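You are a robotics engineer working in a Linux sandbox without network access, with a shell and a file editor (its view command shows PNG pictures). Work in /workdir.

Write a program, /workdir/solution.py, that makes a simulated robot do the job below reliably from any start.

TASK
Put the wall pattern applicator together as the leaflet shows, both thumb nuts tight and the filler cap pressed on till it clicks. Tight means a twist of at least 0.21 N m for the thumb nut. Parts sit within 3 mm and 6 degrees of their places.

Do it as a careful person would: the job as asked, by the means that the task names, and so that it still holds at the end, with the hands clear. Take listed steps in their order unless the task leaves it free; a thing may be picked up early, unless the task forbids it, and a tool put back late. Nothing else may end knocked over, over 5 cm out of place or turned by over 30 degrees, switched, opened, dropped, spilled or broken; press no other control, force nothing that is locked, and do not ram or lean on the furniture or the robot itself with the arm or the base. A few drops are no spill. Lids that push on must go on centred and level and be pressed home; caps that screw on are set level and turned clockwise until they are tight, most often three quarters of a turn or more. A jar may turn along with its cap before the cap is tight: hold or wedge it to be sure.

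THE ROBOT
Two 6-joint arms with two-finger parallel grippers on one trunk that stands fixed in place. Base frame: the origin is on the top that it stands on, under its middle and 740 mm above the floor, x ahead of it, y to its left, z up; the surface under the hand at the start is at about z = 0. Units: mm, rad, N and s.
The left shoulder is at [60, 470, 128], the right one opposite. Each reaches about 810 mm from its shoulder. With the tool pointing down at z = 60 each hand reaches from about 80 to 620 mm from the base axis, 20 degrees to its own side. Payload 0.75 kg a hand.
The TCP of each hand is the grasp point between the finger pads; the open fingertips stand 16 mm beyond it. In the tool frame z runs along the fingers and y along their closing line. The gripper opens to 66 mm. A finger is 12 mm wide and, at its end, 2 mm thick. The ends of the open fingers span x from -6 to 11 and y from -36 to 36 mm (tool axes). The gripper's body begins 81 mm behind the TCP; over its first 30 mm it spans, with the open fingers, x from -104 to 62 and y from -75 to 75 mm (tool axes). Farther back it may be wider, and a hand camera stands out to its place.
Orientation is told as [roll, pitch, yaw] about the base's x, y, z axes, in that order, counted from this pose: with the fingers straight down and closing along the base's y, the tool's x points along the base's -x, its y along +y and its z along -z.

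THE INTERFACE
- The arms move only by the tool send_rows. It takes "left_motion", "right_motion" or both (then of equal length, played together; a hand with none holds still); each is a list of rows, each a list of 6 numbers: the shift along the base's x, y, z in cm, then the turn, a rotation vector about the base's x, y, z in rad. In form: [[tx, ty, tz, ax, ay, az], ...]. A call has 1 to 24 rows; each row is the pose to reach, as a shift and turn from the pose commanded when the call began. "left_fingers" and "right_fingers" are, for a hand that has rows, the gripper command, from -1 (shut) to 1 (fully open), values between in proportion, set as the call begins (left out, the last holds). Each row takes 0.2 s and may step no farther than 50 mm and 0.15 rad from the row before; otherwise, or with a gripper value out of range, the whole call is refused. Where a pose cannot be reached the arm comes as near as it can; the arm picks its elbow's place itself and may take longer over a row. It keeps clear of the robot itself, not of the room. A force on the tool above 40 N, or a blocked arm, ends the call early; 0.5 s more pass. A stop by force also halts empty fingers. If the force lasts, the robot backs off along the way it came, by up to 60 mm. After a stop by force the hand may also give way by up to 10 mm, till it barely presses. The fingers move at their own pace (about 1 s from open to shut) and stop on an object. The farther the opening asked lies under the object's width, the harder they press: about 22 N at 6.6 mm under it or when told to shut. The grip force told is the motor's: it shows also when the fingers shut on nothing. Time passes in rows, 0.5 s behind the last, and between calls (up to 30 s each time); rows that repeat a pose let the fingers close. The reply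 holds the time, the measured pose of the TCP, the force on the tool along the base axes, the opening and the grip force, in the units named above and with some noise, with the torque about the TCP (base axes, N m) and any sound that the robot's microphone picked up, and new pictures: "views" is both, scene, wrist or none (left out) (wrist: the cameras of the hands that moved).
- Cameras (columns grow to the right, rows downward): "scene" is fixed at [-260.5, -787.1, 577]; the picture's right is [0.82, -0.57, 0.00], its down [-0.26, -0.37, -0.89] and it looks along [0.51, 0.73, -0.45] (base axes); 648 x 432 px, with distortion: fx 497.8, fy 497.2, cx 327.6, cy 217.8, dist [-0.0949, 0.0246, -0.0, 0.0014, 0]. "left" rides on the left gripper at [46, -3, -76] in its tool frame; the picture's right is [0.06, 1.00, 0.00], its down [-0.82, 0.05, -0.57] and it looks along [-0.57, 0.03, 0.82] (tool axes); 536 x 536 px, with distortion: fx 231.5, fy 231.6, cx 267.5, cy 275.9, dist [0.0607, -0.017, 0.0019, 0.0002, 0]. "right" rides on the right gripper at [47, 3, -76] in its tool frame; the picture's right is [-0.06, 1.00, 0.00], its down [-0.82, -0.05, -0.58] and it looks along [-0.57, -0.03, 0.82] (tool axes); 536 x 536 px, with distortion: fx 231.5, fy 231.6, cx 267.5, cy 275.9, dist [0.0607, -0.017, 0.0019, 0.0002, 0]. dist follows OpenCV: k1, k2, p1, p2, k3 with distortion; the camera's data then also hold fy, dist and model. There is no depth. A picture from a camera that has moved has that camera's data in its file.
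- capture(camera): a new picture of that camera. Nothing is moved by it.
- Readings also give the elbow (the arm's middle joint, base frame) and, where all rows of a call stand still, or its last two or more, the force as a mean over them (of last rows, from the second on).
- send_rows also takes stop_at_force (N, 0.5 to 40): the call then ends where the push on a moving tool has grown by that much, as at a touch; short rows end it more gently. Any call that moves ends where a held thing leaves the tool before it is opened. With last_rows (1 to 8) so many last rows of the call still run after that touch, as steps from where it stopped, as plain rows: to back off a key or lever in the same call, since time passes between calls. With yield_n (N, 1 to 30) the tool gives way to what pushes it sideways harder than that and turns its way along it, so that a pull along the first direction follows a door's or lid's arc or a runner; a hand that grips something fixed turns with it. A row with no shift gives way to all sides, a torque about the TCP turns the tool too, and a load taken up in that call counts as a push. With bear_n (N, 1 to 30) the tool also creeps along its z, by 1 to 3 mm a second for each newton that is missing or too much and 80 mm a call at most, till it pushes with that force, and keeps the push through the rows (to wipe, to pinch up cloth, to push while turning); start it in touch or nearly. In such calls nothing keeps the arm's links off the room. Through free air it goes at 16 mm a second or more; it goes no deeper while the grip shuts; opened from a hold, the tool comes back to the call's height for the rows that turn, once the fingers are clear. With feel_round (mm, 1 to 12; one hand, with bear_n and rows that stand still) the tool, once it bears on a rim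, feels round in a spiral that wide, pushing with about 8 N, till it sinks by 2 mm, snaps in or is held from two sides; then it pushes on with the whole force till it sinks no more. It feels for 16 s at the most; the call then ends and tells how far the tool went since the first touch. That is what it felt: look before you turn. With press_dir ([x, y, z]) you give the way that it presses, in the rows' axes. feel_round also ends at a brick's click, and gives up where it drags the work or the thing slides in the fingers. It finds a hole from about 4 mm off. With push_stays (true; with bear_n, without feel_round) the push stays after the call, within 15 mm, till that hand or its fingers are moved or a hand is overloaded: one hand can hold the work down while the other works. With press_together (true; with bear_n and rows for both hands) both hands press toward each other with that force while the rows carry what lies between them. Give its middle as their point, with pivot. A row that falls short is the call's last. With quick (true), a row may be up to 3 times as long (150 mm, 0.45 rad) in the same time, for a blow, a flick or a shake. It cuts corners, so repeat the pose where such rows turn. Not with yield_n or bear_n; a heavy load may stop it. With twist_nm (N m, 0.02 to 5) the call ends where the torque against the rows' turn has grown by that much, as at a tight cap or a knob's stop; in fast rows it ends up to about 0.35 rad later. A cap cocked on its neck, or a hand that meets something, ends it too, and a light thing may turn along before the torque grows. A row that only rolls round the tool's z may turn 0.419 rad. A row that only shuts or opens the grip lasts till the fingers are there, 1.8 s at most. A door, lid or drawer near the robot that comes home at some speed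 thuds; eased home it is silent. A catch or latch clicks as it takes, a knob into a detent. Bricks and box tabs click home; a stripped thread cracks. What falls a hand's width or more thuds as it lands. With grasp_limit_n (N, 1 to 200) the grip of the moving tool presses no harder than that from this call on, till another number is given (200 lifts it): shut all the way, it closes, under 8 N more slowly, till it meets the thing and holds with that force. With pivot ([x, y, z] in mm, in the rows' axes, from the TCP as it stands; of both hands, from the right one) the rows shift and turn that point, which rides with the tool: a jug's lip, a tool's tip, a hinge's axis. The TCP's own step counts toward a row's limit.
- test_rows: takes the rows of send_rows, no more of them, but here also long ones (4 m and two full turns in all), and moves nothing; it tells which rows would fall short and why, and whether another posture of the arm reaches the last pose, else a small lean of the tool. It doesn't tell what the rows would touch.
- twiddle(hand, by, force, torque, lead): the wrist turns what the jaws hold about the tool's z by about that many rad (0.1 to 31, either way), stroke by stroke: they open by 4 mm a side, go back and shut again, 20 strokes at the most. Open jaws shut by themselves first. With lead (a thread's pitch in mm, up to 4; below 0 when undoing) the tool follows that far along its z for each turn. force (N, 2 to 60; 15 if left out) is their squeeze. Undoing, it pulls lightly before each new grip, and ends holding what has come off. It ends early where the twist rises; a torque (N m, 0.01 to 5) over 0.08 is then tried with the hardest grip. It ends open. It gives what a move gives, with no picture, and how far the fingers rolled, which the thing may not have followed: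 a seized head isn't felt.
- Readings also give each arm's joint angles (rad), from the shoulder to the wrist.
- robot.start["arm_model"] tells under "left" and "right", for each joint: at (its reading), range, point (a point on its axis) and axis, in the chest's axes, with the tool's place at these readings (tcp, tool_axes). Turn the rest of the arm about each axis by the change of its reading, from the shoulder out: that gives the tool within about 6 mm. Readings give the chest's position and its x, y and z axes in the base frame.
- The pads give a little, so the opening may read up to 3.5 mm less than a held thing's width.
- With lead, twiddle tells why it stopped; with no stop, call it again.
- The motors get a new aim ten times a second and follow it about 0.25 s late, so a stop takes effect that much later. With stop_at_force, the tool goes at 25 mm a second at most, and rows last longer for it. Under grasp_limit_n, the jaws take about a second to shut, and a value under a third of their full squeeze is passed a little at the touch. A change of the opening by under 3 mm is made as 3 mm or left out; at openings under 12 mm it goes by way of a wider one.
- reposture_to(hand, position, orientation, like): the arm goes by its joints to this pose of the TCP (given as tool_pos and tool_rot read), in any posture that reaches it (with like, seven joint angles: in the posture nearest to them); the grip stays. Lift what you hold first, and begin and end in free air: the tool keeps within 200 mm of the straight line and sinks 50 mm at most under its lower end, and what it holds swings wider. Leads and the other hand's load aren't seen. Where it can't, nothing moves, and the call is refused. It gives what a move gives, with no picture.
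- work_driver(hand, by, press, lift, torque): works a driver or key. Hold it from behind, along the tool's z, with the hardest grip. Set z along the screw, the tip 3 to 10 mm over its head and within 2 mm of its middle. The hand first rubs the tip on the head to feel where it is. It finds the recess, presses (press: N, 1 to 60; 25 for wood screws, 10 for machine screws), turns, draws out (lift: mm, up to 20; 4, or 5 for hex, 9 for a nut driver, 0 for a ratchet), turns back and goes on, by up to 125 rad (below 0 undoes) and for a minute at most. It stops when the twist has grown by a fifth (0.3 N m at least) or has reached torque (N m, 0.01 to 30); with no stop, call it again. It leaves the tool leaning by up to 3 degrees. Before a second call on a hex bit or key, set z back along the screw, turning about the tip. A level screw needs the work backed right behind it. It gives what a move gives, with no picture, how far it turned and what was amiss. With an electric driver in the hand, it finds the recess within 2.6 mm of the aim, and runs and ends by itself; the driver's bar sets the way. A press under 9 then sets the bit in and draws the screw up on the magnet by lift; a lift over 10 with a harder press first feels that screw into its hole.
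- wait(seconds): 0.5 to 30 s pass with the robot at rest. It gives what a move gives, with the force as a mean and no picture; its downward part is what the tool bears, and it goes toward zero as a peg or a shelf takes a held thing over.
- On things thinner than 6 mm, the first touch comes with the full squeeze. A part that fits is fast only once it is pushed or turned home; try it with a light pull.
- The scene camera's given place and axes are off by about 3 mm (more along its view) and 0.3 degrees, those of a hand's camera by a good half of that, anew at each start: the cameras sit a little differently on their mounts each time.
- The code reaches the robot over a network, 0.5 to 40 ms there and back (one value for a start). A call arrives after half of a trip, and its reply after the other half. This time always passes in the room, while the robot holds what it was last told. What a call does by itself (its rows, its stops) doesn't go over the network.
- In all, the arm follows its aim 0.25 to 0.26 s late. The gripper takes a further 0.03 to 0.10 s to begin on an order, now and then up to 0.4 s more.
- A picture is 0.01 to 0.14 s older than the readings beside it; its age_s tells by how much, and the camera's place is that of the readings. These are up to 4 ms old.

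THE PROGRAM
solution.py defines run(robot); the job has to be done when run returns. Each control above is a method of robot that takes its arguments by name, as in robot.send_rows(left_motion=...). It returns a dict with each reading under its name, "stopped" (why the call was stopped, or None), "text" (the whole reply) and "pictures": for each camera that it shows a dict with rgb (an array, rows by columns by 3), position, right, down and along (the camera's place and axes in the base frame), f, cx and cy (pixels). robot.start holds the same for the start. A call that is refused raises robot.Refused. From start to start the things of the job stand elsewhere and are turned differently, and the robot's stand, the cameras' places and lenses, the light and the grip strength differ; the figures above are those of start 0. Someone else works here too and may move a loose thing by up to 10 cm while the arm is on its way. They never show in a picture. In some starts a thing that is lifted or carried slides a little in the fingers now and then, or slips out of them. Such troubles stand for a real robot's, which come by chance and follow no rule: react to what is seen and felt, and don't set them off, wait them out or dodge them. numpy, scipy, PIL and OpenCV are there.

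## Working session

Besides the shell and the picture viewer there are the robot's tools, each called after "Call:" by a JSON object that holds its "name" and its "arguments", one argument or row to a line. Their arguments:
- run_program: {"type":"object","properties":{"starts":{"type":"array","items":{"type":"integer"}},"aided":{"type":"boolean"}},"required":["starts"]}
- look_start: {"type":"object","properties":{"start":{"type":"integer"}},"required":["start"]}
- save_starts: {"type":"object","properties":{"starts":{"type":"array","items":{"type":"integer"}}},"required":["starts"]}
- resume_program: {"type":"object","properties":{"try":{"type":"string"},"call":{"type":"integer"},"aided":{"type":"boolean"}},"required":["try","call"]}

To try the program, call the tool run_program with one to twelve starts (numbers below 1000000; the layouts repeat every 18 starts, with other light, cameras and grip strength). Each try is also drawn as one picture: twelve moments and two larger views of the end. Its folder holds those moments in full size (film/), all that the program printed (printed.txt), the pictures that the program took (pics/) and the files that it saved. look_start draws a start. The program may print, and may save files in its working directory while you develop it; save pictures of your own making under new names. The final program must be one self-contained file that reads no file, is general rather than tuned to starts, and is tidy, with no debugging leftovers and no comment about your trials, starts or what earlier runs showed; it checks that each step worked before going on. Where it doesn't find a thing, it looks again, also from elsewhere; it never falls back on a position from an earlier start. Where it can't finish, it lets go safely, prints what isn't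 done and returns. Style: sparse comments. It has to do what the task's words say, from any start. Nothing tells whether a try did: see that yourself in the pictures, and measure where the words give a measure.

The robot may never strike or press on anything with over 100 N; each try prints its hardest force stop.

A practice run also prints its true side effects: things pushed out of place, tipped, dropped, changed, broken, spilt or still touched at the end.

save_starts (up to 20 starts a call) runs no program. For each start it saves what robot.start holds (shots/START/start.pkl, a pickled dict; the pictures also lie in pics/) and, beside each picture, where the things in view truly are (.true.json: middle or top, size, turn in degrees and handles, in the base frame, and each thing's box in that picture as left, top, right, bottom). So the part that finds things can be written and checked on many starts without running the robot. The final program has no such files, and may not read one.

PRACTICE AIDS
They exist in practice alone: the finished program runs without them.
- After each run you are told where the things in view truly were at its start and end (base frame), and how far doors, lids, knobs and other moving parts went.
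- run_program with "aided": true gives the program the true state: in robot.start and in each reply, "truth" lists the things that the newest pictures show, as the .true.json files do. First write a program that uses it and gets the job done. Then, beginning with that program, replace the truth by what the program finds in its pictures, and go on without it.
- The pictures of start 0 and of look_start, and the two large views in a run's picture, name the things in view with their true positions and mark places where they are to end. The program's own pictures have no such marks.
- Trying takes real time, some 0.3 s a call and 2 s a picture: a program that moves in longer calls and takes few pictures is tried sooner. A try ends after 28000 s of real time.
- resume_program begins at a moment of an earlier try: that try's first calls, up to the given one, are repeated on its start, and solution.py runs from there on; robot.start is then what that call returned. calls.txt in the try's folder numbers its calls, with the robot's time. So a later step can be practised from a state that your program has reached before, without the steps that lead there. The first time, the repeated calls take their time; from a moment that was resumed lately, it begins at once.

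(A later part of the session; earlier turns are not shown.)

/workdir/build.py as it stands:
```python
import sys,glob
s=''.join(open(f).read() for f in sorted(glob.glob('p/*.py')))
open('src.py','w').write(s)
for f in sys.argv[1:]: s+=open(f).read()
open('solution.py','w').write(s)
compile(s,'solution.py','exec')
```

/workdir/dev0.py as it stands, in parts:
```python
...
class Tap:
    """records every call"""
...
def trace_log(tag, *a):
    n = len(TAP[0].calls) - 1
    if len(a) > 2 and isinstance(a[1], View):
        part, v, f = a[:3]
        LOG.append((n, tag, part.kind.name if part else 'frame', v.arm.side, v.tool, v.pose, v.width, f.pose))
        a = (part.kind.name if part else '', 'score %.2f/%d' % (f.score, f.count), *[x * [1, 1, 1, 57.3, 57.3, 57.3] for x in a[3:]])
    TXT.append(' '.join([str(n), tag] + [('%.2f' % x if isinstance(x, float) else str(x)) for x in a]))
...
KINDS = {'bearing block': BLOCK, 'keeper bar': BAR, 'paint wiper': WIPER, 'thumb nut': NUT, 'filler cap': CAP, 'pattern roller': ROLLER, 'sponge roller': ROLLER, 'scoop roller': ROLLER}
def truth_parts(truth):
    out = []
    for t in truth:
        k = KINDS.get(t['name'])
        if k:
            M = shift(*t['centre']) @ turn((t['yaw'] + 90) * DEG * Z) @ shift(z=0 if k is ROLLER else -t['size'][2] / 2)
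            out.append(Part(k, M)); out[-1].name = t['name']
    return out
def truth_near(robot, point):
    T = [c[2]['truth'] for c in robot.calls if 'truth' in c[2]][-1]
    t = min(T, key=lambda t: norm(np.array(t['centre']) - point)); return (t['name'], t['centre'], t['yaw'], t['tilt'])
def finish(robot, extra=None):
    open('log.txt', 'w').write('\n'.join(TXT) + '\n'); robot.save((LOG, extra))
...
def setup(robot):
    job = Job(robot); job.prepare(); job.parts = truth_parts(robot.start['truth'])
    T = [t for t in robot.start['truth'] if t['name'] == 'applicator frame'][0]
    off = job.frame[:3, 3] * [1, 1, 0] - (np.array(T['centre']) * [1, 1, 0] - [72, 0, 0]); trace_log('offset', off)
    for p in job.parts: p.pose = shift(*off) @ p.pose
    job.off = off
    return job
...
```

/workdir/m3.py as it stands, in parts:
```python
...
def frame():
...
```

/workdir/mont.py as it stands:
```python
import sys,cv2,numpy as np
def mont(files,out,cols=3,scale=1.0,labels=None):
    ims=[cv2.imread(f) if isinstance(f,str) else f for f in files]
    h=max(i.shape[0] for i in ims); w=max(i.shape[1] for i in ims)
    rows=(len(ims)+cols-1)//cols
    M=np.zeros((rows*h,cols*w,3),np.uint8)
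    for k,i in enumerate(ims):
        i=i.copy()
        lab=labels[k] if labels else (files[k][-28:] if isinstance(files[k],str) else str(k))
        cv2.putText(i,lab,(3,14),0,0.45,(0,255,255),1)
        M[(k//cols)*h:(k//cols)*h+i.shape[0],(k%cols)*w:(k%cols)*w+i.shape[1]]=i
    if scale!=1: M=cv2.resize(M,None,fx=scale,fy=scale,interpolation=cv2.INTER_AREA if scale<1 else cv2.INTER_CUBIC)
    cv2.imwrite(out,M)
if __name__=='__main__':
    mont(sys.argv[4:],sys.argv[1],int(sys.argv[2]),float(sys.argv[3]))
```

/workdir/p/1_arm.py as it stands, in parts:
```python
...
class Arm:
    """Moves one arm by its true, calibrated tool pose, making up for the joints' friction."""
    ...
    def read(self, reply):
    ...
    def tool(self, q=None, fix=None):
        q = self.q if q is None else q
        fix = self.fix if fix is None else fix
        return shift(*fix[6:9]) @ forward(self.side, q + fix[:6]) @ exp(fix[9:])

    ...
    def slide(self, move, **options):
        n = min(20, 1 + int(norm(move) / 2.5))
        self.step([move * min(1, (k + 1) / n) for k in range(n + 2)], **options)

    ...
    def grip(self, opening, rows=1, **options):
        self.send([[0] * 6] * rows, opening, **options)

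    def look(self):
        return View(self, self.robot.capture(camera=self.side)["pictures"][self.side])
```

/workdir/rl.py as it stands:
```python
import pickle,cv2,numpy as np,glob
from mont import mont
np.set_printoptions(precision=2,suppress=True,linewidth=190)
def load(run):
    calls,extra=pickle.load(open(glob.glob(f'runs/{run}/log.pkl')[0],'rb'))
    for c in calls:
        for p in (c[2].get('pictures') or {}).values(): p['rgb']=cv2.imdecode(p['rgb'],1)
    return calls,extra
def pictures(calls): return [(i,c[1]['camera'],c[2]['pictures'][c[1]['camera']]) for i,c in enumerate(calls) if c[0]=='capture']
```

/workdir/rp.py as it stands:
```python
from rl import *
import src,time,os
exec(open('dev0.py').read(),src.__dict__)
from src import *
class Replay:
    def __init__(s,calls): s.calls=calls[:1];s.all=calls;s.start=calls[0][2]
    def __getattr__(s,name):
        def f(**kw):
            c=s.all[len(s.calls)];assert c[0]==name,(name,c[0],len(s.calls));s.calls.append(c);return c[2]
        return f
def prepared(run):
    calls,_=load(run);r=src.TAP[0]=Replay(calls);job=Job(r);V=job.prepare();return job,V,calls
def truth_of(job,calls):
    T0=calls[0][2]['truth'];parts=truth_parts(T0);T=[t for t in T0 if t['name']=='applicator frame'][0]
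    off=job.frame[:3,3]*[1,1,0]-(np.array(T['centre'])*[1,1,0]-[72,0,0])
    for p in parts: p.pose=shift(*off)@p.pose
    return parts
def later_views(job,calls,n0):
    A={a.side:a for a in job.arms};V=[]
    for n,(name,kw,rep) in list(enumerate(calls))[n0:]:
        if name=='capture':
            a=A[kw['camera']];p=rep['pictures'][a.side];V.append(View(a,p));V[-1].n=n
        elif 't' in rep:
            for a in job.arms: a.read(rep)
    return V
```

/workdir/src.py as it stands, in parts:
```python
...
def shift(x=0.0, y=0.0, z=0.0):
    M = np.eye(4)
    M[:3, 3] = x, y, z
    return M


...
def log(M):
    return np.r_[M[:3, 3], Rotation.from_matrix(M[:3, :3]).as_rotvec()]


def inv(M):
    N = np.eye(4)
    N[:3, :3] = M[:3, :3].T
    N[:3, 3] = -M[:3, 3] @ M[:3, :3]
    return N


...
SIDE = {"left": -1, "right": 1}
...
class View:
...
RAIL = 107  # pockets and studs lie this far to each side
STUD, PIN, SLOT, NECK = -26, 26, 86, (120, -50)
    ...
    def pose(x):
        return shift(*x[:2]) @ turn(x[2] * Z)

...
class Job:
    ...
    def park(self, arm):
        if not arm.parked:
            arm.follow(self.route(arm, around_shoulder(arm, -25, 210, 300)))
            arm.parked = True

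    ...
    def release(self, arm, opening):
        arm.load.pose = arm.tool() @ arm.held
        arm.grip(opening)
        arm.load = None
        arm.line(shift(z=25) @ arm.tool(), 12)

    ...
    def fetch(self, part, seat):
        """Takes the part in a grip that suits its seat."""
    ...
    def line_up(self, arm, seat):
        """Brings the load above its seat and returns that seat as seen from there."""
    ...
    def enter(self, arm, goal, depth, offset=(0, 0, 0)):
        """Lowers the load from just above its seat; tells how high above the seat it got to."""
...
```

View /workdir/v/a.png

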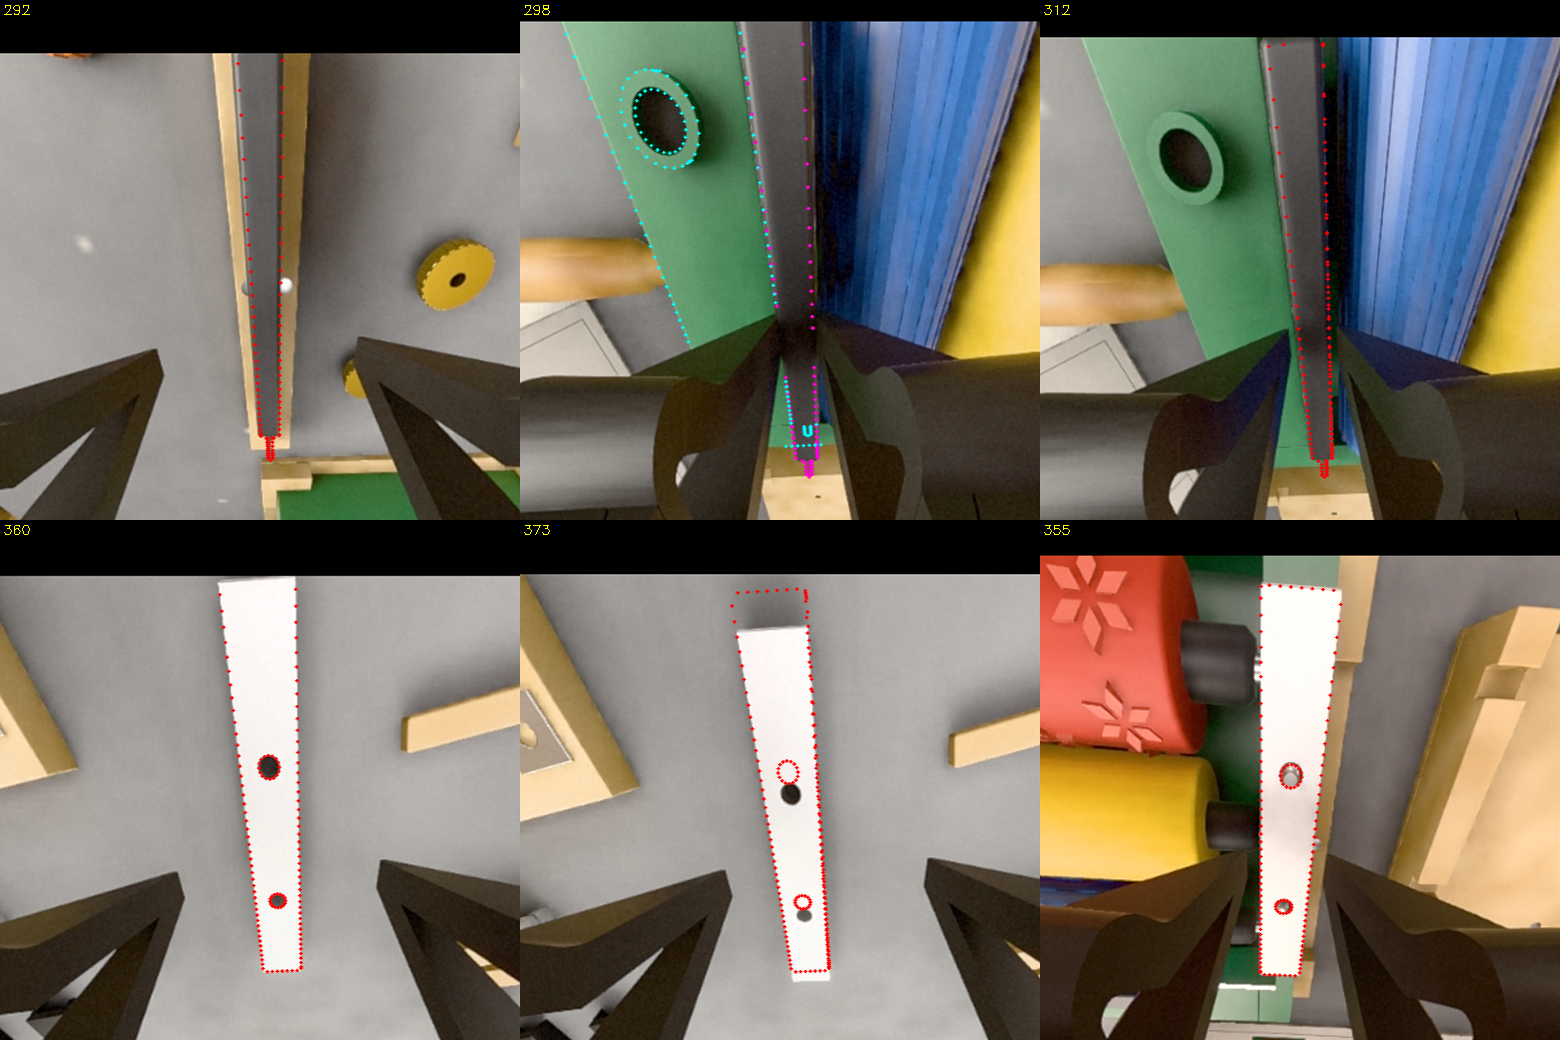

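```bash
cd /workdir; cat > z.py <<'E'
from rl import *
c,_=load('015_start2')
for n in list(range(360,382)):
    if n>=len(c): break
    name,kw,r=c[n]
    if name=='send_rows':
        s='right' if 'right_motion' in kw else 'left'
        m=np.array(kw[s+'_motion'])
        print(n,s,len(m),kw.get(s+'_fingers'),r[s+'_tool_pos'],r[s+'_tool_rot'],r[s+'_gripper_width'],r[s+'_gripper_force'],r['stopped'],[ (t['centre'],t['yaw'],t['tilt']) for t in r.get('truth',[]) if t['name']=='keeper bar'])
        if n in(366,379): print(m[:12]); print(r['text'][:900])
    else: print(n,name,[ (t['centre'],t['yaw'],t['tilt']) for t in r.get('truth',[]) if t['name']=='keeper bar'])
E
python3 z.py
```

```text
360 capture [([315.0, 87.0, 75.0], -90.0, 0), ([384.0, -491.0, 5.0], 80.0, 0)]
361 right 5 -0.1515151515151515 [385.7, -489.4, 33.7] [0.023, -0.01, -0.129] 28.1 0.1 None [([315.0, 87.0, 75.0], -90.0, 0), ([384.0, -491.0, 5.0], 80.0, 0)]
362 right 10 None [386.4, -489.1, 31.6] [0.021, -0.01, -0.129] 28.1 0.0 None [([315.0, 87.0, 75.0], -90.0, 0), ([384.0, -491.0, 5.0], 80.0, 0)]
363 right 10 None [385.9, -491.1, 28.6] [0.021, -0.01, -0.129] 28.1 0.1 None [([315.0, 87.0, 75.0], -90.0, 0), ([384.0, -491.0, 5.0], 80.0, 0)]
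364 right 7 None [385.9, -491.1, 16.7] [0.021, -0.01, -0.129] 28.1 0.0 None [([315.0, 87.0, 75.0], -90.0, 0), ([384.0, -491.0, 5.0], 80.0, 0)]
365 right 1 -1.0 [385.8, -491.5, 16.6] [0.019, -0.011, -0.127] 19.1 30.2 None [([315.0, 87.0, 75.0], -90.0, 0), ([384.0, -491.0, 5.0], 81.0, 0)]
366 right 21 None [392.2, -478.6, 118.6] [0.021, -0.007, -0.111] 0.0 23.1 stopped in row 5 (right hand): the held thing left the tool; the commanded pose is now the measured one []
[[ 0.7  -0.01  3.8  -0.   -0.03  0.  ]
 [ 0.67  0.03  6.7   0.   -0.03  0.01]
 [ 0.64  0.06  9.61  0.   -0.03  0.01]
 [ 0.62  0.08 11.09  0.   -0.03  0.01]
 [ 1.67  3.41 11.27  0.01 -0.01  0.03]
 [ 2.38  6.68 11.35  0.01 -0.01  0.04]
 [ 2.75 10.01 11.41  0.01 -0.    0.06]
 [ 2.8  13.37 11.44  0.01 -0.    0.07]
 [ 2.52 16.71 11.44  0.01  0.    0.08]
 [ 1.92 20.01 11.43  0.01  0.    0.1 ]
 [ 1.02 23.24 11.39  0.01  0.01  0.11]
 [-0.16 26.37 11.34  0.01  0.01  0.13]]
t: 693.0
left_tool_pos: [243.4, 547.5, 308.8]
left_tool_rot: [-0.11, 0.045, 0.48]
left_contact_force: [0.3, 0.6, 1.3]
left_moment: [-0.03, 0.04, -0.01]
left_gripper_width: 26.1
left_gripper_force: 0.0
left_joint angles: [-0.51, -0.463, 0.0, 1.749, 0.115, 1.902, 0.007]
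left_elbow: [-10.0, 430.9, 422.9]
right_tool_pos: [392.2, -478.6, 118.6]
right_tool_rot: [0.021, -0.007, -0.111]
right_contact_force: [-1.0, 0.0, -0.9]
right_moment: [-0.02, -0.06, 0.05]
right_gripper_width: 0.0
right_gripper_force: 23.1
right_joint angles: [-0.038, -0.026, 0.0, 1.976, 0.023, 1.183, 0.066]
right_elbow: [112.1, -472.0, 429.0]
right joints allow a turn about the tool's z of: [2.967, -2.967]
chest position: [-0.0, 0.1, 128.1]
chest axes: [[1.0, 0.0, 0.0], [0.0, 1.0, 0.0], [0.0, 0.0, 1.0]]
stopped in row 5 (right hand): the held thing left the tool; the commanded pose is now the measured one
367 left 1 1.0 [243.2, 547.6, 309.1] [-0.11, 0.047, 0.48] 66.0 0.1 None []
368 right 1 1.0 [392.1, -478.6, 118.9] [0.021, -0.007, -0.113] 65.8 0.0 None []
369 capture []
370 right 9 1.0 [395.6, -429.2, 96.2] [0.023, -0.005, -0.133] 65.8 0.0 None []
371 capture []
372 right 5 None [386.1, -490.4, 52.5] [0.026, -0.01, -0.147] 65.8 0.0 None []
373 capture []
374 right 5 -0.1515151515151515 [379.1, -502.5, 34.6] [0.017, -0.012, -0.155] 27.9 0.0 None []
375 right 10 None [379.0, -501.7, 30.6] [0.018, -0.012, -0.161] 27.9 0.0 None []
376 right 10 None [380.6, -502.1, 29.4] [0.018, -0.012, -0.161] 27.9 0.0 None []
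377 right 7 None [380.8, -502.2, 17.7] [0.018, -0.012, -0.161] 27.9 0.0 None []
378 right 1 -1.0 [380.5, -502.6, 17.3] [0.014, -0.012, -0.159] 19.1 30.4 None [([315.0, 87.0, 75.0], -90.0, 0), ([384.0, -504.0, 5.0], -101.0, 180)]
379 right 21 None [404.5, -309.4, 125.7] [0.021, -0.002, -0.044] 0.0 23.6 stopped in row 10 (right hand): the held thing left the tool; the commanded pose is now the measured one []
[[ 0.67 -0.02  3.76 -0.   -0.03  0.  ]
 [ 0.64  0.02  6.66  0.   -0.03  0.  ]
 [ 0.61  0.06  9.56  0.   -0.03  0.01]
 [ 0.6   0.07 11.03  0.   -0.03  0.01]
 [ 1.84  3.64 11.24  0.01 -0.01  0.03]
 [ 2.69  6.99 11.34  0.01 -0.01  0.05]
 [ 3.19 10.41 11.4   0.01 -0.01  0.07]
 [ 3.33 13.87 11.43  0.01 -0.    0.09]
 [ 3.12 17.32 11.44  0.01  0.    0.1 ]
 [ 2.58 20.74 11.42  0.01  0.    0.12]
 [ 1.71 24.09 11.38  0.01  0.01  0.14]
 [ 0.53 27.34 11.32  0.01  0.01  0.15]]
t: 712.4
left_tool_pos: [243.2, 547.5, 309.1]
left_tool_rot: [-0.108, 0.047, 0.48]
left_contact_force: [-0.6, -0.9, 0.2]
left_moment: [-0.01, 0.0, 0.04]
left_gripper_width: 66.0
left_gripper_force: 0.2
left_joint angles: [-0.508, -0.461, 0.0, 1.747, 0.113, 1.904, 0.009]
left_elbow: [-10.0, 430.9, 422.9]
right_tool_pos: [404.5, -309.4, 125.7]
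right_tool_rot: [0.021, -0.002, -0.044]
right_contact_force: [-2.1, -1.3, -0.3]
right_moment: [0.01, -0.05, 0.01]
right_gripper_width: 0.0
right_gripper_force: 23.6
right_joint angles: [0.426, 0.113, 0.0, 1.777, 0.019, 1.243, 0.463]
right_elbow: [145.0, -431.0, 418.9]
right joints allow a turn about the tool's z of: [2.443, -3.491]
chest position: [-0.0, 0.1, 128.1]
chest axes: [[1.0, 0.0, 0.0], [0.0, 1.0, 0.0], [0.0, 0.0, 1.0]]
stopped in row 10 (right hand): the held thing left the tool; the commanded pose is now the measured one
380 left 1 1.0 [243.2, 547.5, 309.1] [-0.108, 0.047, 0.48] 66.0 0.1 None []
381 right 1 1.0 [404.6, -309.2, 125.7] [0.021, 0.002, -0.044] 66.0 0.1 None []
```

```bash
cd /workdir; sed -n 1,4p runs/015_start2/calls.txt | cut -c1-200; sed -n 350,358p runs/015_start2/calls.txt | cut -c1-160; python3 sh.py 015_start0 303 305 327 329 348 350 -r 268 -s 520; cp v/a.png v/b.png; python3 - <<'E'
import json,glob
for f in glob.glob('shots/0/pics/*scene*.true.json')+glob.glob('shots/0/*scene*.true.json'):
    for t in json.load(open(f)): print({k:v for k,v in t.items() if k not in('box',)})
E
```

```text
1 5.0 s send_rows
2 7.7 s send_rows
3 10.1 s send_rows
4 10.1 s capture
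350 664.3 s send_rows
351 666.1 s send_rows
352 668.2 s send_rows
353 669.1 s send_rows
354 670.7 s send_rows
355 670.7 s capture
356 676.1 s send_rows
357 680.3 s send_rows
358 680.3 s captureTraceback (most recent call last):
  File "<stdin>", line 3, in <module>
AttributeError: 'str' object has no attribute 'items'
```

View /workdir/v/b.png

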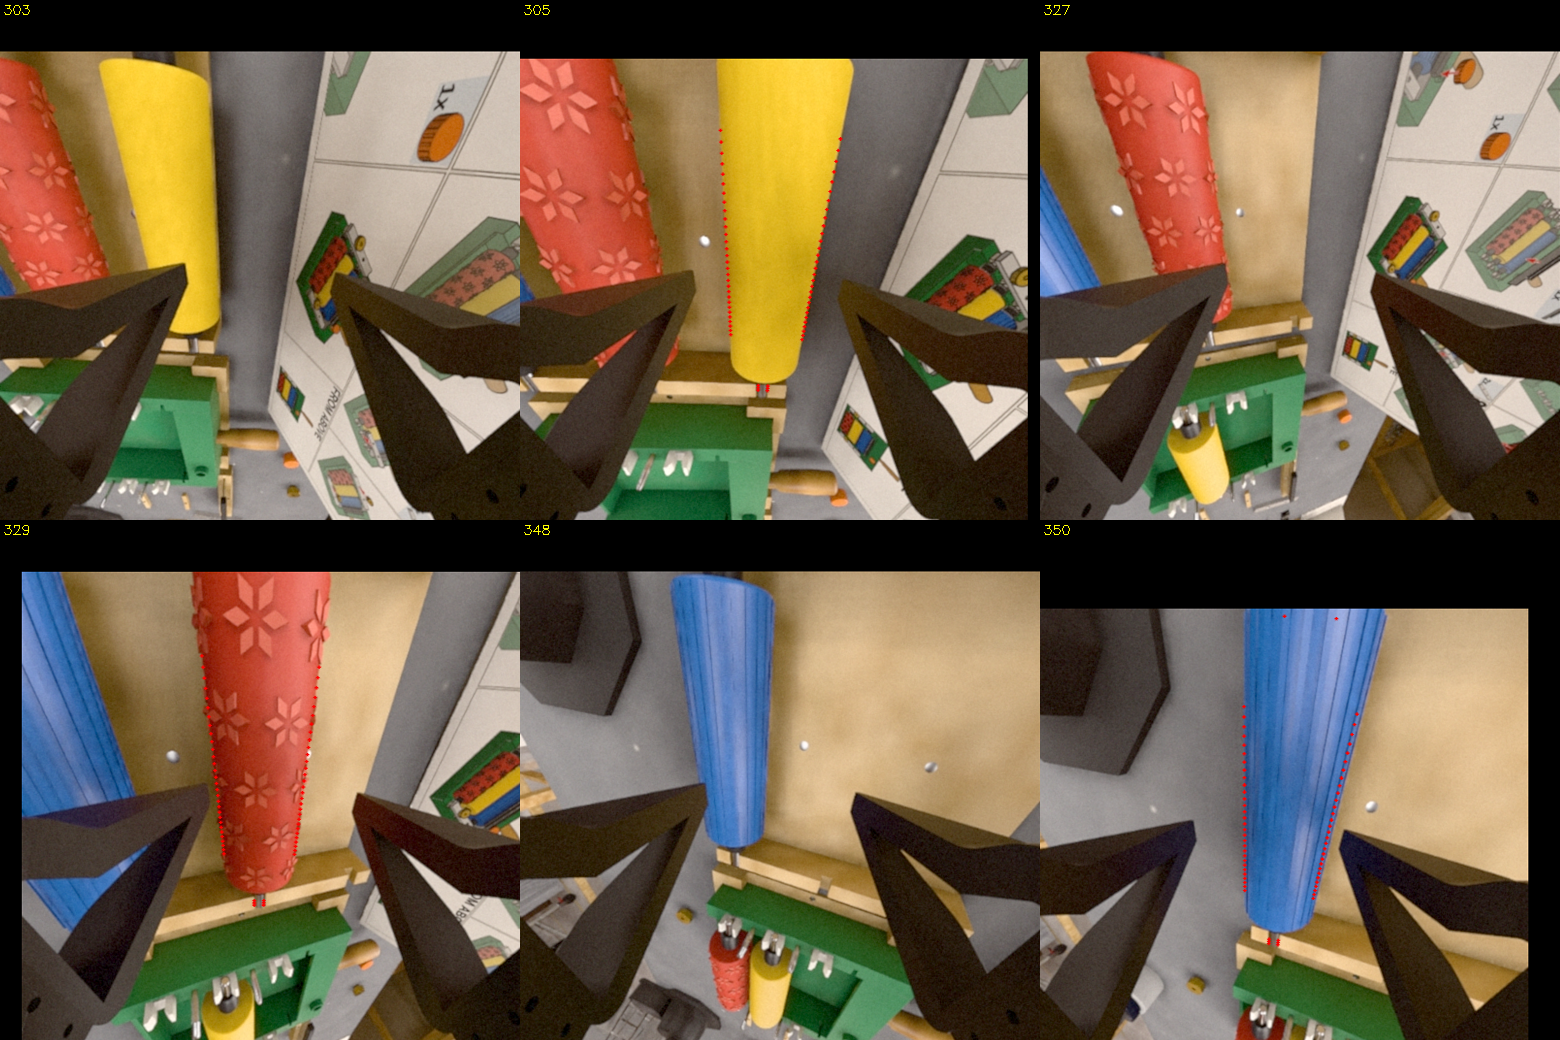

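```bash
cd /workdir; cat > z.py <<'E'
from rl import *
c,_=load('015_start0')
ims=[]
for n,(x,y) in ((303,(330,290)),(305,(440,300)),(327,(400,250)),(329,(470,280)),(305,(370,400)),(327,(490,260))):
    im=c[n][2]['pictures']['left']['rgb'][:,:,::-1]
    im=cv2.getRectSubPix(np.ascontiguousarray(im),(150,150),(x,y));ims.append(cv2.resize(im,(500,500),interpolation=cv2.INTER_CUBIC))
mont(ims,'v/a.png',3)
E
python3 z.py
```

```text
(no output)
```

View /workdir/v/a.png

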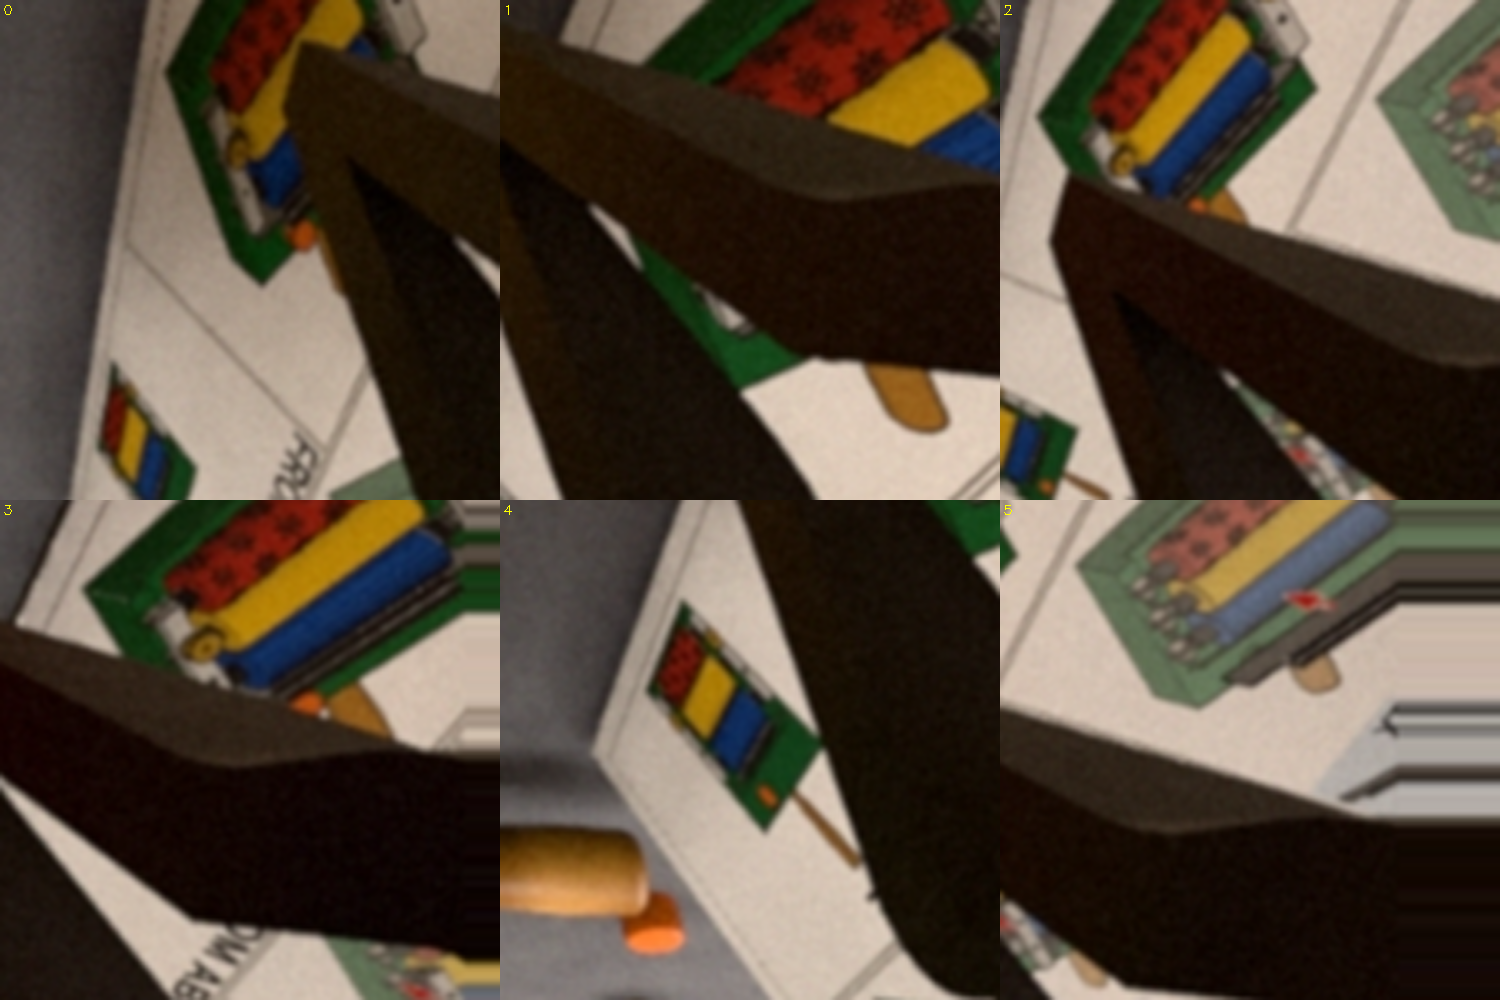

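```bash
cd /workdir; cat > state.py <<'E'
"""python3 state.py run -> dev_state.py with calibration + start truth of that run (for resume_program)"""
from rp import *
import sys,base64
job,V,calls=prepared(sys.argv[1])
S=dict(frame=job.frame.tolist(),arms=[(a.fix.tolist(),a.mount.tolist()) for a in job.arms],truth=[t for t in calls[0][2]['truth'] if t['name'] in KINDS or t['name']=='applicator frame'])
for t in S['truth']:
    for k in list(t):
        if k not in('name','centre','yaw','size','tilt'): del t[k]
open('dev_state.py','w').write('STATE = '+repr(S)+'''
def restore(robot):
    job = Job.__new__(Job); job.robot = robot; job.frame = np.array(STATE['frame']); job.arms = []
    for side, (fix, mount) in zip(SIDE, STATE['arms']):
        a = Arm.__new__(Arm); a.robot, a.side = robot, side; a.read(robot.start); a.aim = a.q.copy(); a.fix = np.array(fix); a.mount = np.array(mount)
        a.sightings = []; a.load = a.held = None; a.parked = False; job.arms.append(a)
    job.parts = truth_parts(STATE['truth'])
    T = [t for t in STATE['truth'] if t['name'] == 'applicator frame'][0]
    job.off = job.frame[:3, 3] * [1, 1, 0] - (np.array(T['centre']) * [1, 1, 0] - [72, 0, 0])
    for p in job.parts: p.pose = shift(*job.off) @ p.pose
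    return job
''')
print(S['truth'])
E
time python3 state.py 015_start2
cat > dev_d.py <<'E'
def say(arm): return [l for l in arm.text.split('\n') if not l.startswith(('left_', 'right_', 'chest', 't:')) or 'moment' in l and arm.side in l]
def run(robot):
    robot = TAP[0] = Tap(robot)
    try:
        job = restore(robot); N = lambda n: [p for p in job.parts if p.name == n]
        for p, (s, x) in zip(N('bearing block'), itertools.product((1, -1), (52, 0, -52))): p.pose = job.frame @ shift(x, s * RAIL, 44)
        for n, x in (('sponge', 0), ('pattern', -52), ('scoop', 52)): N(n + ' roller')[0].pose = job.frame @ shift(x, 0, 60.5)
        N('paint wiper')[0].pose = job.frame @ shift(SLOT, 0, 40.5)
        max(N('keeper bar'), key=lambda p: p.pose[1, 3]).pose = job.frame @ shift(0, RAIL, 70)
        for nut, s in zip(sorted(N('thumb nut'), key=lambda p: -p.pose[1, 3]), (1, -1)):
            try:
                arm, hold, seat = job.fetch(nut, shift(STUD, s * RAIL, 80))
                goal = job.line_up(arm, seat)
                H = lambda: (log(inv(goal) @ arm.tool() @ arm.held) * [1, 1, 1, 57, 57, 57], arm.force, arm.width)
                job.enter(arm, goal, 2)
                for k in range(5): arm.slide(-2 * Z); trace_log('down', *H())
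                arm.look()
                for k in range(5):
                    arm.read(robot.twiddle(hand=arm.side, by=6.28, force=15, torque=0.25, lead=1.0)); arm.aim = arm.q.copy()
                    trace_log('tw', *H(), say(arm)); arm.look(); trace_log('truth', truth_near(robot, goal[:3, 3]))
                    if 'twist' in arm.text and k > 1: break
                job.release(arm, 45); nut.pose = goal
                arm.look()
            except Trouble as e: trace_log('TROUBLE', e); arm.grip(66); arm.load = None
            break
        cap = N('filler cap')[0]
        arm, hold, seat = job.fetch(cap, shift(*NECK, 56))
        goal = job.line_up(arm, seat)
        job.enter(arm, goal, 2)
        for k in range(10): arm.slide(-2.5 * Z); trace_log('down', *H(), say(arm))
        job.release(arm, 45); arm.look(); trace_log('truth', truth_near(robot, goal[:3, 3]))
        for a in job.arms: job.park(a)
    except Exception: trace_log(traceback.format_exc())
    finally: finish(robot)
E
python3 build.py dev0.py dev_state.py dev_d.py
```

```text
[{'name': 'bearing block', 'centre': [410.0, -193.0, 13.0], 'size': [14.0, 20.0, 26.0], 'yaw': -118.0, 'tilt': 0}, {'name': 'bearing block', 'centre': [159.0, 9.0, 13.0], 'size': [14.0, 20.0, 26.0], 'yaw': 16.0, 'tilt': 0}, {'name': 'bearing block', 'centre': [127.0, -95.0, 13.0], 'size': [14.0, 20.0, 26.0], 'yaw': 21.0, 'tilt': 0}, {'name': 'bearing block', 'centre': [147.0, -199.0, 13.0], 'size': [14.0, 20.0, 26.0], 'yaw': -17.0, 'tilt': 0}, {'name': 'bearing block', 'centre': [207.0, -182.0, 13.0], 'size': [14.0, 20.0, 26.0], 'yaw': -113.0, 'tilt': 0}, {'name': 'bearing block', 'centre': [294.0, -358.0, 13.0], 'size': [14.0, 20.0, 26.0], 'yaw': 128.0, 'tilt': 0}, {'name': 'pattern roller', 'centre': [350.0, 275.0, 40.0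], 'size': [232.0, 50.0, 50.0], 'yaw': -90.0, 'tilt': 9}, {'name': 'sponge roller', 'centre': [440.0, 275.0, 40.0], 'size': [232.0, 50.0, 50.0], 'yaw': -90.0, 'tilt': 9}, {'name': 'scoop roller', 'centre': [260.0, 275.0, 40.0], 'size': [232.0, 50.0, 50.0], 'yaw': -90.0, 'tilt': 9}, {'name': 'keeper bar', 'centre': [177.0, -285.0, 5.0], 'size': [20.0, 136.0, 10.0], 'yaw': 95.0, 'tilt': 0}, {'name': 'keeper bar', 'centre': [384.0, -491.0, 5.0], 'size': [20.0, 136.0, 10.0], 'yaw': 80.0, 'tilt': 0}, {'name': 'paint wiper', 'centre': [461.0, -310.0, 28.0], 'size': [212.0, 12.0, 45.0], 'yaw': -90.0, 'tilt': 2}, {'name': 'thumb nut', 'centre': [374.0, -306.0, 8.0], 'size': [28.0, 28.0, 16.0], 'yaw': 30.0, 'tilt': 0}, {'name': 'thumb nut', 'centre': [400.0, -249.0, 8.0], 'size': [28.0, 28.0, 16.0], 'yaw': 137.0, 'tilt': 0}, {'name': 'filler cap', 'centre': [520.0, -392.0, 8.0], 'size': [28.0, 28.0, 16.0], 'yaw': 30.0, 'tilt': 0}, {'name': 'applicator frame', 'centre': [387.0, -20.0, 48.0], 'size': [236.0, 320.0, 84.0], 'yaw': -90.0, 'tilt': 0}]
real	0m7.869s
user	0m7.840s
sys	0m0.220s
```

Call:
{"name": "resume_program", "arguments": {
  "try": "015_start2",
  "call": 354,
  "aided": true
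}}

```text
start 2: the program ran to its end; ended at 735 s after 32 calls; force stops 0; side effects: pr cap is still touched; pr cap does not stay where it was left; picture: runs/016_start2/film.png
truly, at the start (base frame, mm): bearing block middle [410.0, -193.0, 13.0], turned -118.0 degrees; bearing block middle [159.0, 9.0, 13.0], turned 16.0 degrees; bearing block middle [127.0, -95.0, 13.0], turned 21.0 degrees; bearing block middle [147.0, -199.0, 13.0], turned -17.0 degrees; bearing block middle [207.0, -182.0, 13.0], turned -113.0 degrees; bearing block middle [294.0, -358.0, 13.0], turned 128.0 degrees; pattern roller middle [350.0, 275.0, 40.0], turned -90.0 degrees; sponge roller middle [440.0, 275.0, 40.0], turned -90.0 degrees; scoop roller middle [260.0, 275.0, 40.0], turned -90.0 degrees; keeper bar middle [177.0, -285.0, 5.0], turned 95.0 degrees; keeper bar middle [384.0, -491.0, 5.0], turned 80.0 degrees; paint wiper middle [461.0, -310.0, 28.0], turned -90.0 degrees; thumb nut middle [374.0, -306.0, 8.0], turned 30.0 degrees; thumb nut middle [400.0, -249.0, 8.0], turned 137.0 degrees; filler cap middle [520.0, -392.0, 8.0], turned 30.0 degrees; applicator frame middle [387.0, -20.0, 48.0], turned -90.0 degrees
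truly, at the end (base frame, mm): bearing block middle [366.0, -127.0, 57.0], turned -90.0 degrees; bearing block middle [314.0, -127.0, 57.0], turned -90.0 degrees; bearing block middle [263.0, 87.0, 57.0], turned 90.0 degrees; bearing block middle [262.0, -127.0, 57.0], turned 90.0 degrees; pattern roller middle [262.0, -21.0, 61.0], turned -90.0 degrees; sponge roller middle [314.0, -19.0, 61.0], turned -90.0 degrees; scoop roller middle [366.0, -20.0, 61.0], turned -90.0 degrees; keeper bar middle [315.0, 87.0, 75.0], turned -90.0 degrees; keeper bar middle [384.0, -491.0, 5.0], turned 80.0 degrees; paint wiper middle [401.0, -20.0, 63.0], turned -90.0 degrees; thumb nut middle [374.0, -306.0, 8.0], turned 30.0 degrees; thumb nut middle [430.0, -275.0, 8.0], turned -39.0 degrees; filler cap middle [438.0, -68.0, 70.0], turned 64.0 degrees; applicator frame middle [386.0, -20.0, 48.0], turned -90.0 degrees; applicator leaflet middle [628.0, 218.0, 133.0], turned -91.0 degrees
```

```bash
cd /workdir; cat runs/016_start2/log.txt
```

```text
0 plan thumb nut True right 1.00 0.11 [294.63  84.89  80.  ]
5 pick thumb nut score 0.84/134 [-3.46 -2.02  1.33  0.    0.    0.  ]
10 gripped 26.70 30.10 [ 0.74  0.22  0.86 -0.    0.    0.  ]
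11 TROUBLE stopped in row 5 (right hand): the held thing left the tool; the commanded pose is now the measured one
12 plan filler cap True right 0.18 0.00 [438.02 -74.5   56.  ]
16 pick filler cap score 0.88/108 [-5.47 -3.56  1.44  0.    0.    0.  ]
21 gripped 26.70 29.60 [-0.38 -0.14 -0.66  0.   -0.01  0.  ]
23 slide? filler cap score 0.88/33 [-0.81 -0.02  0.62 -0.02  4.71  0.  ]
23 load filler cap score 0.79/33 [ 0.   -0.01 -0.01 -0.01 -0.09 -0.  ]
23 frame  score 0.91/56 [-0.02 -0.81  0.56  0.03  0.04  0.1 ]
30 aligned [1.19 0.68 3.12] [-0.78  0.29 -0.56]
31 entered [-1.05 -1.87  9.49 -1.05  0.35 -0.52] [0.4 1.8 6.1]
32 Traceback (most recent call last):
  File "solution.py", line 1229, in run
    for k in range(10): arm.slide(-2.5 * Z); trace_log('down', *H(), say(arm))
                                                                ^
UnboundLocalError: cannot access local variable 'H' where it is not associated with a value
```

```bash
cd /workdir
python3 state.py 015_start0 >/dev/null; tail -3 runs/015_start0/calls.txt
python3 - <<'E'
s=open('dev_d.py').read()
s=s.replace("        for nut, s in zip(sorted(N('thumb nut'), key=lambda p: -p.pose[1, 3]), (1, -1)):","        H = lambda: (log(inv(goal) @ arm.tool() @ arm.held) * [1, 1, 1, 57, 57, 57], arm.force, arm.width)\n        for nut, s in zip(sorted(N('thumb nut'), key=lambda p: -p.pose[1, 3]), (-1, 1)):")
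s=s.replace("                H = lambda: (log(inv(goal) @ arm.tool() @ arm.held) * [1, 1, 1, 57, 57, 57], arm.force, arm.width)\n","")
s=s.replace("max(N('keeper bar'), key=lambda p: p.pose[1, 3]).pose = job.frame @ shift(0, RAIL, 70)","for p, s in zip(N('keeper bar'), (1, -1)): p.pose = job.frame @ shift(0, s * RAIL, 70)")
open('dev_d.py','w').write(s)
E
python3 build.py dev0.py dev_state.py dev_d.py
```

```text
465 865.9 s capture
466 871.3 s send_rows
467 872.2 s send_rows
```

Call:
{"name": "resume_program", "arguments": {
  "try": "015_start0",
  "call": 467,
  "aided": true
}}

```text
start 0: the program ran to its end; ended at 1054 s after 45 calls; force stops 0; side effects: pr cap is still touched; picture: runs/017_start0/film.png
truly, at the start (base frame, mm): bearing block middle [219.0, -264.0, 13.0], turned 48.0 degrees; bearing block middle [549.0, -219.0, 13.0], turned -92.0 degrees; bearing block middle [115.0, -191.0, 13.0], turned -117.0 degrees; bearing block middle [62.0, -175.0, 13.0], turned -22.0 degrees; bearing block middle [322.0, -322.0, 13.0], turned -143.0 degrees; bearing block middle [384.0, -97.0, 13.0], turned -116.0 degrees; pattern roller middle [351.0, 375.0, 40.0], turned -90.0 degrees; sponge roller middle [441.0, 375.0, 40.0], turned -90.0 degrees; scoop roller middle [261.0, 375.0, 40.0], turned -90.0 degrees; keeper bar middle [436.0, -403.0, 5.0], turned 70.0 degrees; keeper bar middle [299.0, -157.0, 5.0], turned -165.0 degrees; paint wiper middle [461.0, -210.0, 28.0], turned -90.0 degrees; thumb nut middle [610.0, -180.0, 8.0], turned 58.0 degrees; thumb nut middle [135.0, 62.0, 8.0], turned 88.0 degrees; filler cap middle [584.0, -39.0, 8.0], turned -50.0 degrees; applicator frame middle [387.0, 80.0, 48.0], turned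 -90.0 degrees
truly, at the end (base frame, mm): bearing block middle [314.0, -26.0, 57.0], turned -90.0 degrees; bearing block middle [366.0, -26.0, 57.0], turned -90.0 degrees; bearing block middle [262.0, -26.0, 57.0], turned -90.0 degrees; bearing block middle [366.0, 188.0, 57.0], turned 90.0 degrees; pattern roller middle [263.0, 82.0, 61.0], turned -90.0 degrees; sponge roller middle [314.0, 82.0, 61.0], turned -90.0 degrees; scoop roller middle [367.0, 80.0, 61.0], turned -90.0 degrees; keeper bar middle [314.0, -26.0, 75.0], turned 91.0 degrees; keeper bar middle [315.0, 188.0, 75.0], turned 92.0 degrees; paint wiper middle [402.0, 82.0, 63.0], turned -90.0 degrees; thumb nut middle [610.0, -180.0, 8.0], turned 58.0 degrees; thumb nut middle [289.0, -26.0, 91.0], turned -103.0 degrees; filler cap middle [584.0, -38.0, 8.0], turned -50.0 degrees; applicator frame middle [387.0, 81.0, 48.0], turned -90.0 degrees; applicator leaflet middle [624.0, 320.0, 133.0], turned -90.0 degrees
```

```bash
cd /workdir; cat runs/017_start0/log.txt
```

```text
0 plan thumb nut True right 0.00 0.00 [286.16 -29.85  80.  ]
6 pick thumb nut score 0.90/133 [-0.33  0.89 -0.02  0.    0.    0.  ]
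11 gripped 26.90 22.30 [ 1.4  -0.16  0.63 -0.    0.   -0.01]
13 load thumb nut score 0.89/44 [-0.09  0.03 -0.05  0.02  0.17 -0.01]
13 frame  score 0.90/110 [ 1.32  0.37 -1.09  0.02 -0.18 -0.02]
18 aligned [ 0.29 -0.02  1.21] [-0.54 -0.12 -0.22]
19 entered [-0.42 -0.01  9.61 -0.59 -0.13 -0.18] [0.9 2.2 0.7]
20 down [-0.41 -0.03  8.41 -0.7  -0.13 -0.16] [ 1.5  1.1 -0.2] 26.50
21 down [ 0.24  0.59  5.3  -0.71 -0.25 -0.13] [ 0.1  1.8 -1. ] 26.50
22 down [ 0.21  0.46  4.7  -0.71 -0.25 -0.12] [-0.3  2.2  2.7] 26.50
23 down [ 0.22  0.43  4.59 -0.82 -0.25 -0.11] [0.6 1.2 5.5] 26.50
24 down [ 0.22  0.41  4.59 -0.88 -0.25 -0.11] [0.1 0.3 7.4] 26.50
26 tw [ 0.24 -2.52  4.05 -0.46 -0.53  2.42] [-1.8 -3.2 -0.1] 41.50 ['right_moment: [0.01, -0.05, 0.03]', 'fingers rolled: 6.283', 'strokes: 4']
27 truth ('thumb nut', [289.0, -28.0, 93.0], 49.0, 0)
28 tw [ 0.48 -1.54 -0.52 -0.54 -0.39  3.09] [ 0.1  0.5 -0.1] 41.50 ['right_moment: [-0.02, 0.06, 0.03]', 'fingers rolled: 6.283', 'strokes: 4']
29 truth ('thumb nut', [288.0, -27.0, 92.0], 49.0, 0)
30 tw [ -1.97  -3.26  -9.07  -0.71  -0.2  -44.46] [ 0.3 -0.5 -1.5] 66.00 ['right_moment: [0.05, 0.01, 0.01]', 'fingers rolled: 2.845', 'strokes: 4', 'stopped: the twist at the wrist rose to the torque asked for']
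31 truth ('thumb nut', [289.0, -26.0, 91.0], -103.0, 0)
34 plan filler cap True right 3.12 1.00 [432.4   26.54  56.  ]
38 pick filler cap score 0.59/111 [-0.88 -0.81 -1.41  0.    0.    0.  ]
44 gripped 26.90 21.70 [-0.53  0.26 -0.85  0.   -0.   -0.01]
44 Traceback (most recent call last):
  File "solution.py", line 1227, in run
    goal = job.line_up(arm, seat)
  File "solution.py", line 1105, in line_up
    self.travel(arm, shift(z=height + 14) @ self.frame @ seat @ inv(arm.held))
    ~~~~~~~~~~~^^^^^^^^^^^^^^^^^^^^^^^^^^^^^^^^^^^^^^^^^^^^^^^^^^^^^^^^^^^^^^^
  File "solution.py", line 953, in travel
    arm.follow(self.route(arm, goal), **options)
    ~~~~~~~~~~^^^^^^^^^^^^^^^^^^^^^^^^^^^^^^^^^^
  File "solution.py", line 195, in follow
    self.send(self.rows(aims[k:k + 24]), **options)
    ~~~~~~~~~^^^^^^^^^^^^^^^^^^^^^^^^^^^^^^^^^^^^^^
  File "solution.py", line 174, in send
    self.read(self.robot.send_rows(**options))
              ~~~~~~~~~~~~~~~~~~~~^^^^^^^^^^^
  File "solution.py", line 1149, in f
    r = getattr(s.r, name)(**kw); s.calls.append((name, kw, s.strip(r))); return r
           ~~~~~~~~~~~~^^
Refused: row 1 steps farther than a row can; nothing moved
```

```bash
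cd /workdir; ls -l --time-style=full-iso runs/016_start2 runs/017_start0 dev_d.py | cut -c30-; cat > z.py <<'E'
from rl import *
c,_=load('017_start0')
for n in list(range(19,33)):
    name,kw,r=c[n]
    if name!='capture': print(n,name,r['t'],r['right_tool_pos'],r['right_tool_rot'],r['right_gripper_width'],r['right_joint angles'],r['right_contact_force'])
print(c[26][2].keys())
ims=[cv2.resize(c[n][2]['pictures']['right']['rgb'][100:400,118:418,::-1],(480,480),interpolation=2) for n in (13,25,27,29,31,38)]
mont(ims,'v/a.png',3)
E
python3 z.py
```

```text
 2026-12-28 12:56:34.005306430 +0000 dev_d.py



161 1970-01-01 00:00:00.000000000 +0000 calls.txt
096 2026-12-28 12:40:17.285613590 +0000 film
668 1970-01-01 00:00:00.000000000 +0000 film.png
541 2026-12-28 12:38:54.613285805 +0000 log.pkl
136 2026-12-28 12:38:54.613016004 +0000 log.txt
096 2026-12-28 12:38:17.841226433 +0000 pics
  0 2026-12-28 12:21:22.775862282 +0000 printed.txt
931 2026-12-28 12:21:22.505678189 +0000 solution.py



878 1970-01-01 00:00:00.000000000 +0000 calls.txt
096 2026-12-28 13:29:37.725738456 +0000 film
869 1970-01-01 00:00:00.000000000 +0000 film.png
125 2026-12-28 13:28:27.516262719 +0000 log.pkl
746 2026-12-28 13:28:27.515962459 +0000 log.txt
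096 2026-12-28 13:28:10.858276134 +0000 pics
  0 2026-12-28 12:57:39.801846772 +0000 printed.txt
920 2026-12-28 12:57:39.520752271 +0000 solution.py
19 send_rows 910.4 [283.0, -25.0, 113.1] [0.054, -0.04, 0.993] 26.5 [1.087, 0.489, 0.0, 1.258, 0.051, 1.351, 0.082] [0.9, 2.2, 0.7]
20 send_rows 911.5 [283.0, -25.0, 111.9] [0.054, -0.042, 0.993] 26.5 [1.087, 0.489, 0.0, 1.262, 0.051, 1.346, 0.08] [1.5, 1.1, -0.2]
21 send_rows 912.7 [282.2, -25.2, 108.8] [0.056, -0.042, 0.993] 26.5 [1.087, 0.489, 0.0, 1.272, 0.052, 1.335, 0.08] [0.1, 1.8, -1.0]
22 send_rows 913.8 [282.3, -25.1, 108.2] [0.056, -0.042, 0.993] 26.5 [1.087, 0.489, 0.0, 1.276, 0.054, 1.332, 0.08] [-0.3, 2.2, 2.7]
23 send_rows 914.9 [282.3, -25.1, 108.1] [0.056, -0.044, 0.993] 26.5 [1.086, 0.489, 0.0, 1.276, 0.054, 1.33, 0.08] [0.6, 1.2, 5.5]
24 send_rows 916.0 [282.3, -25.1, 108.1] [0.056, -0.045, 0.993] 26.5 [1.086, 0.487, 0.0, 1.279, 0.054, 1.326, 0.08] [0.1, 0.3, 7.4]
26 twiddle 945.3 [284.0, -22.5, 107.6] [0.059, -0.04, 1.038] 41.5 [1.084, 0.504, 0.0, 1.253, 0.059, 1.344, 0.031] [-1.8, -3.2, -0.1]
28 twiddle 973.6 [283.3, -23.2, 103.0] [0.056, -0.042, 1.049] 41.5 [1.086, 0.503, 0.0, 1.269, 0.058, 1.326, 0.023] [0.1, 0.5, -0.1]
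30 twiddle 1033.6 [285.3, -22.0, 94.4] [0.067, 0.005, 0.215] 66.0 [1.087, 0.515, 0.0, 1.279, 0.047, 1.302, 0.859] [0.3, -0.5, -1.5]
32 send_rows 1034.6 [284.8, -21.8, 94.4] [0.068, 0.007, 0.215] 44.9 [1.086, 0.515, 0.0, 1.279, 0.051, 1.302, 0.859] [-0.1, 1.1, 0.9]
dict_keys(['stopped', 'text', 't', 'left_tool_pos', 'left_tool_rot', 'left_contact_force', 'left_mean force', 'left_moment', 'left_gripper_width', 'left_gripper_force', 'left_joint angles', 'left_elbow', 'right_tool_pos', 'right_tool_rot', 'right_contact_force', 'right_mean force', 'right_moment', 'right_gripper_width', 'right_gripper_force', 'right_joint angles', 'right_elbow', 'chest position', 'chest axes', 'fingers rolled', 'strokes', 'truth', 'pictures'])
```

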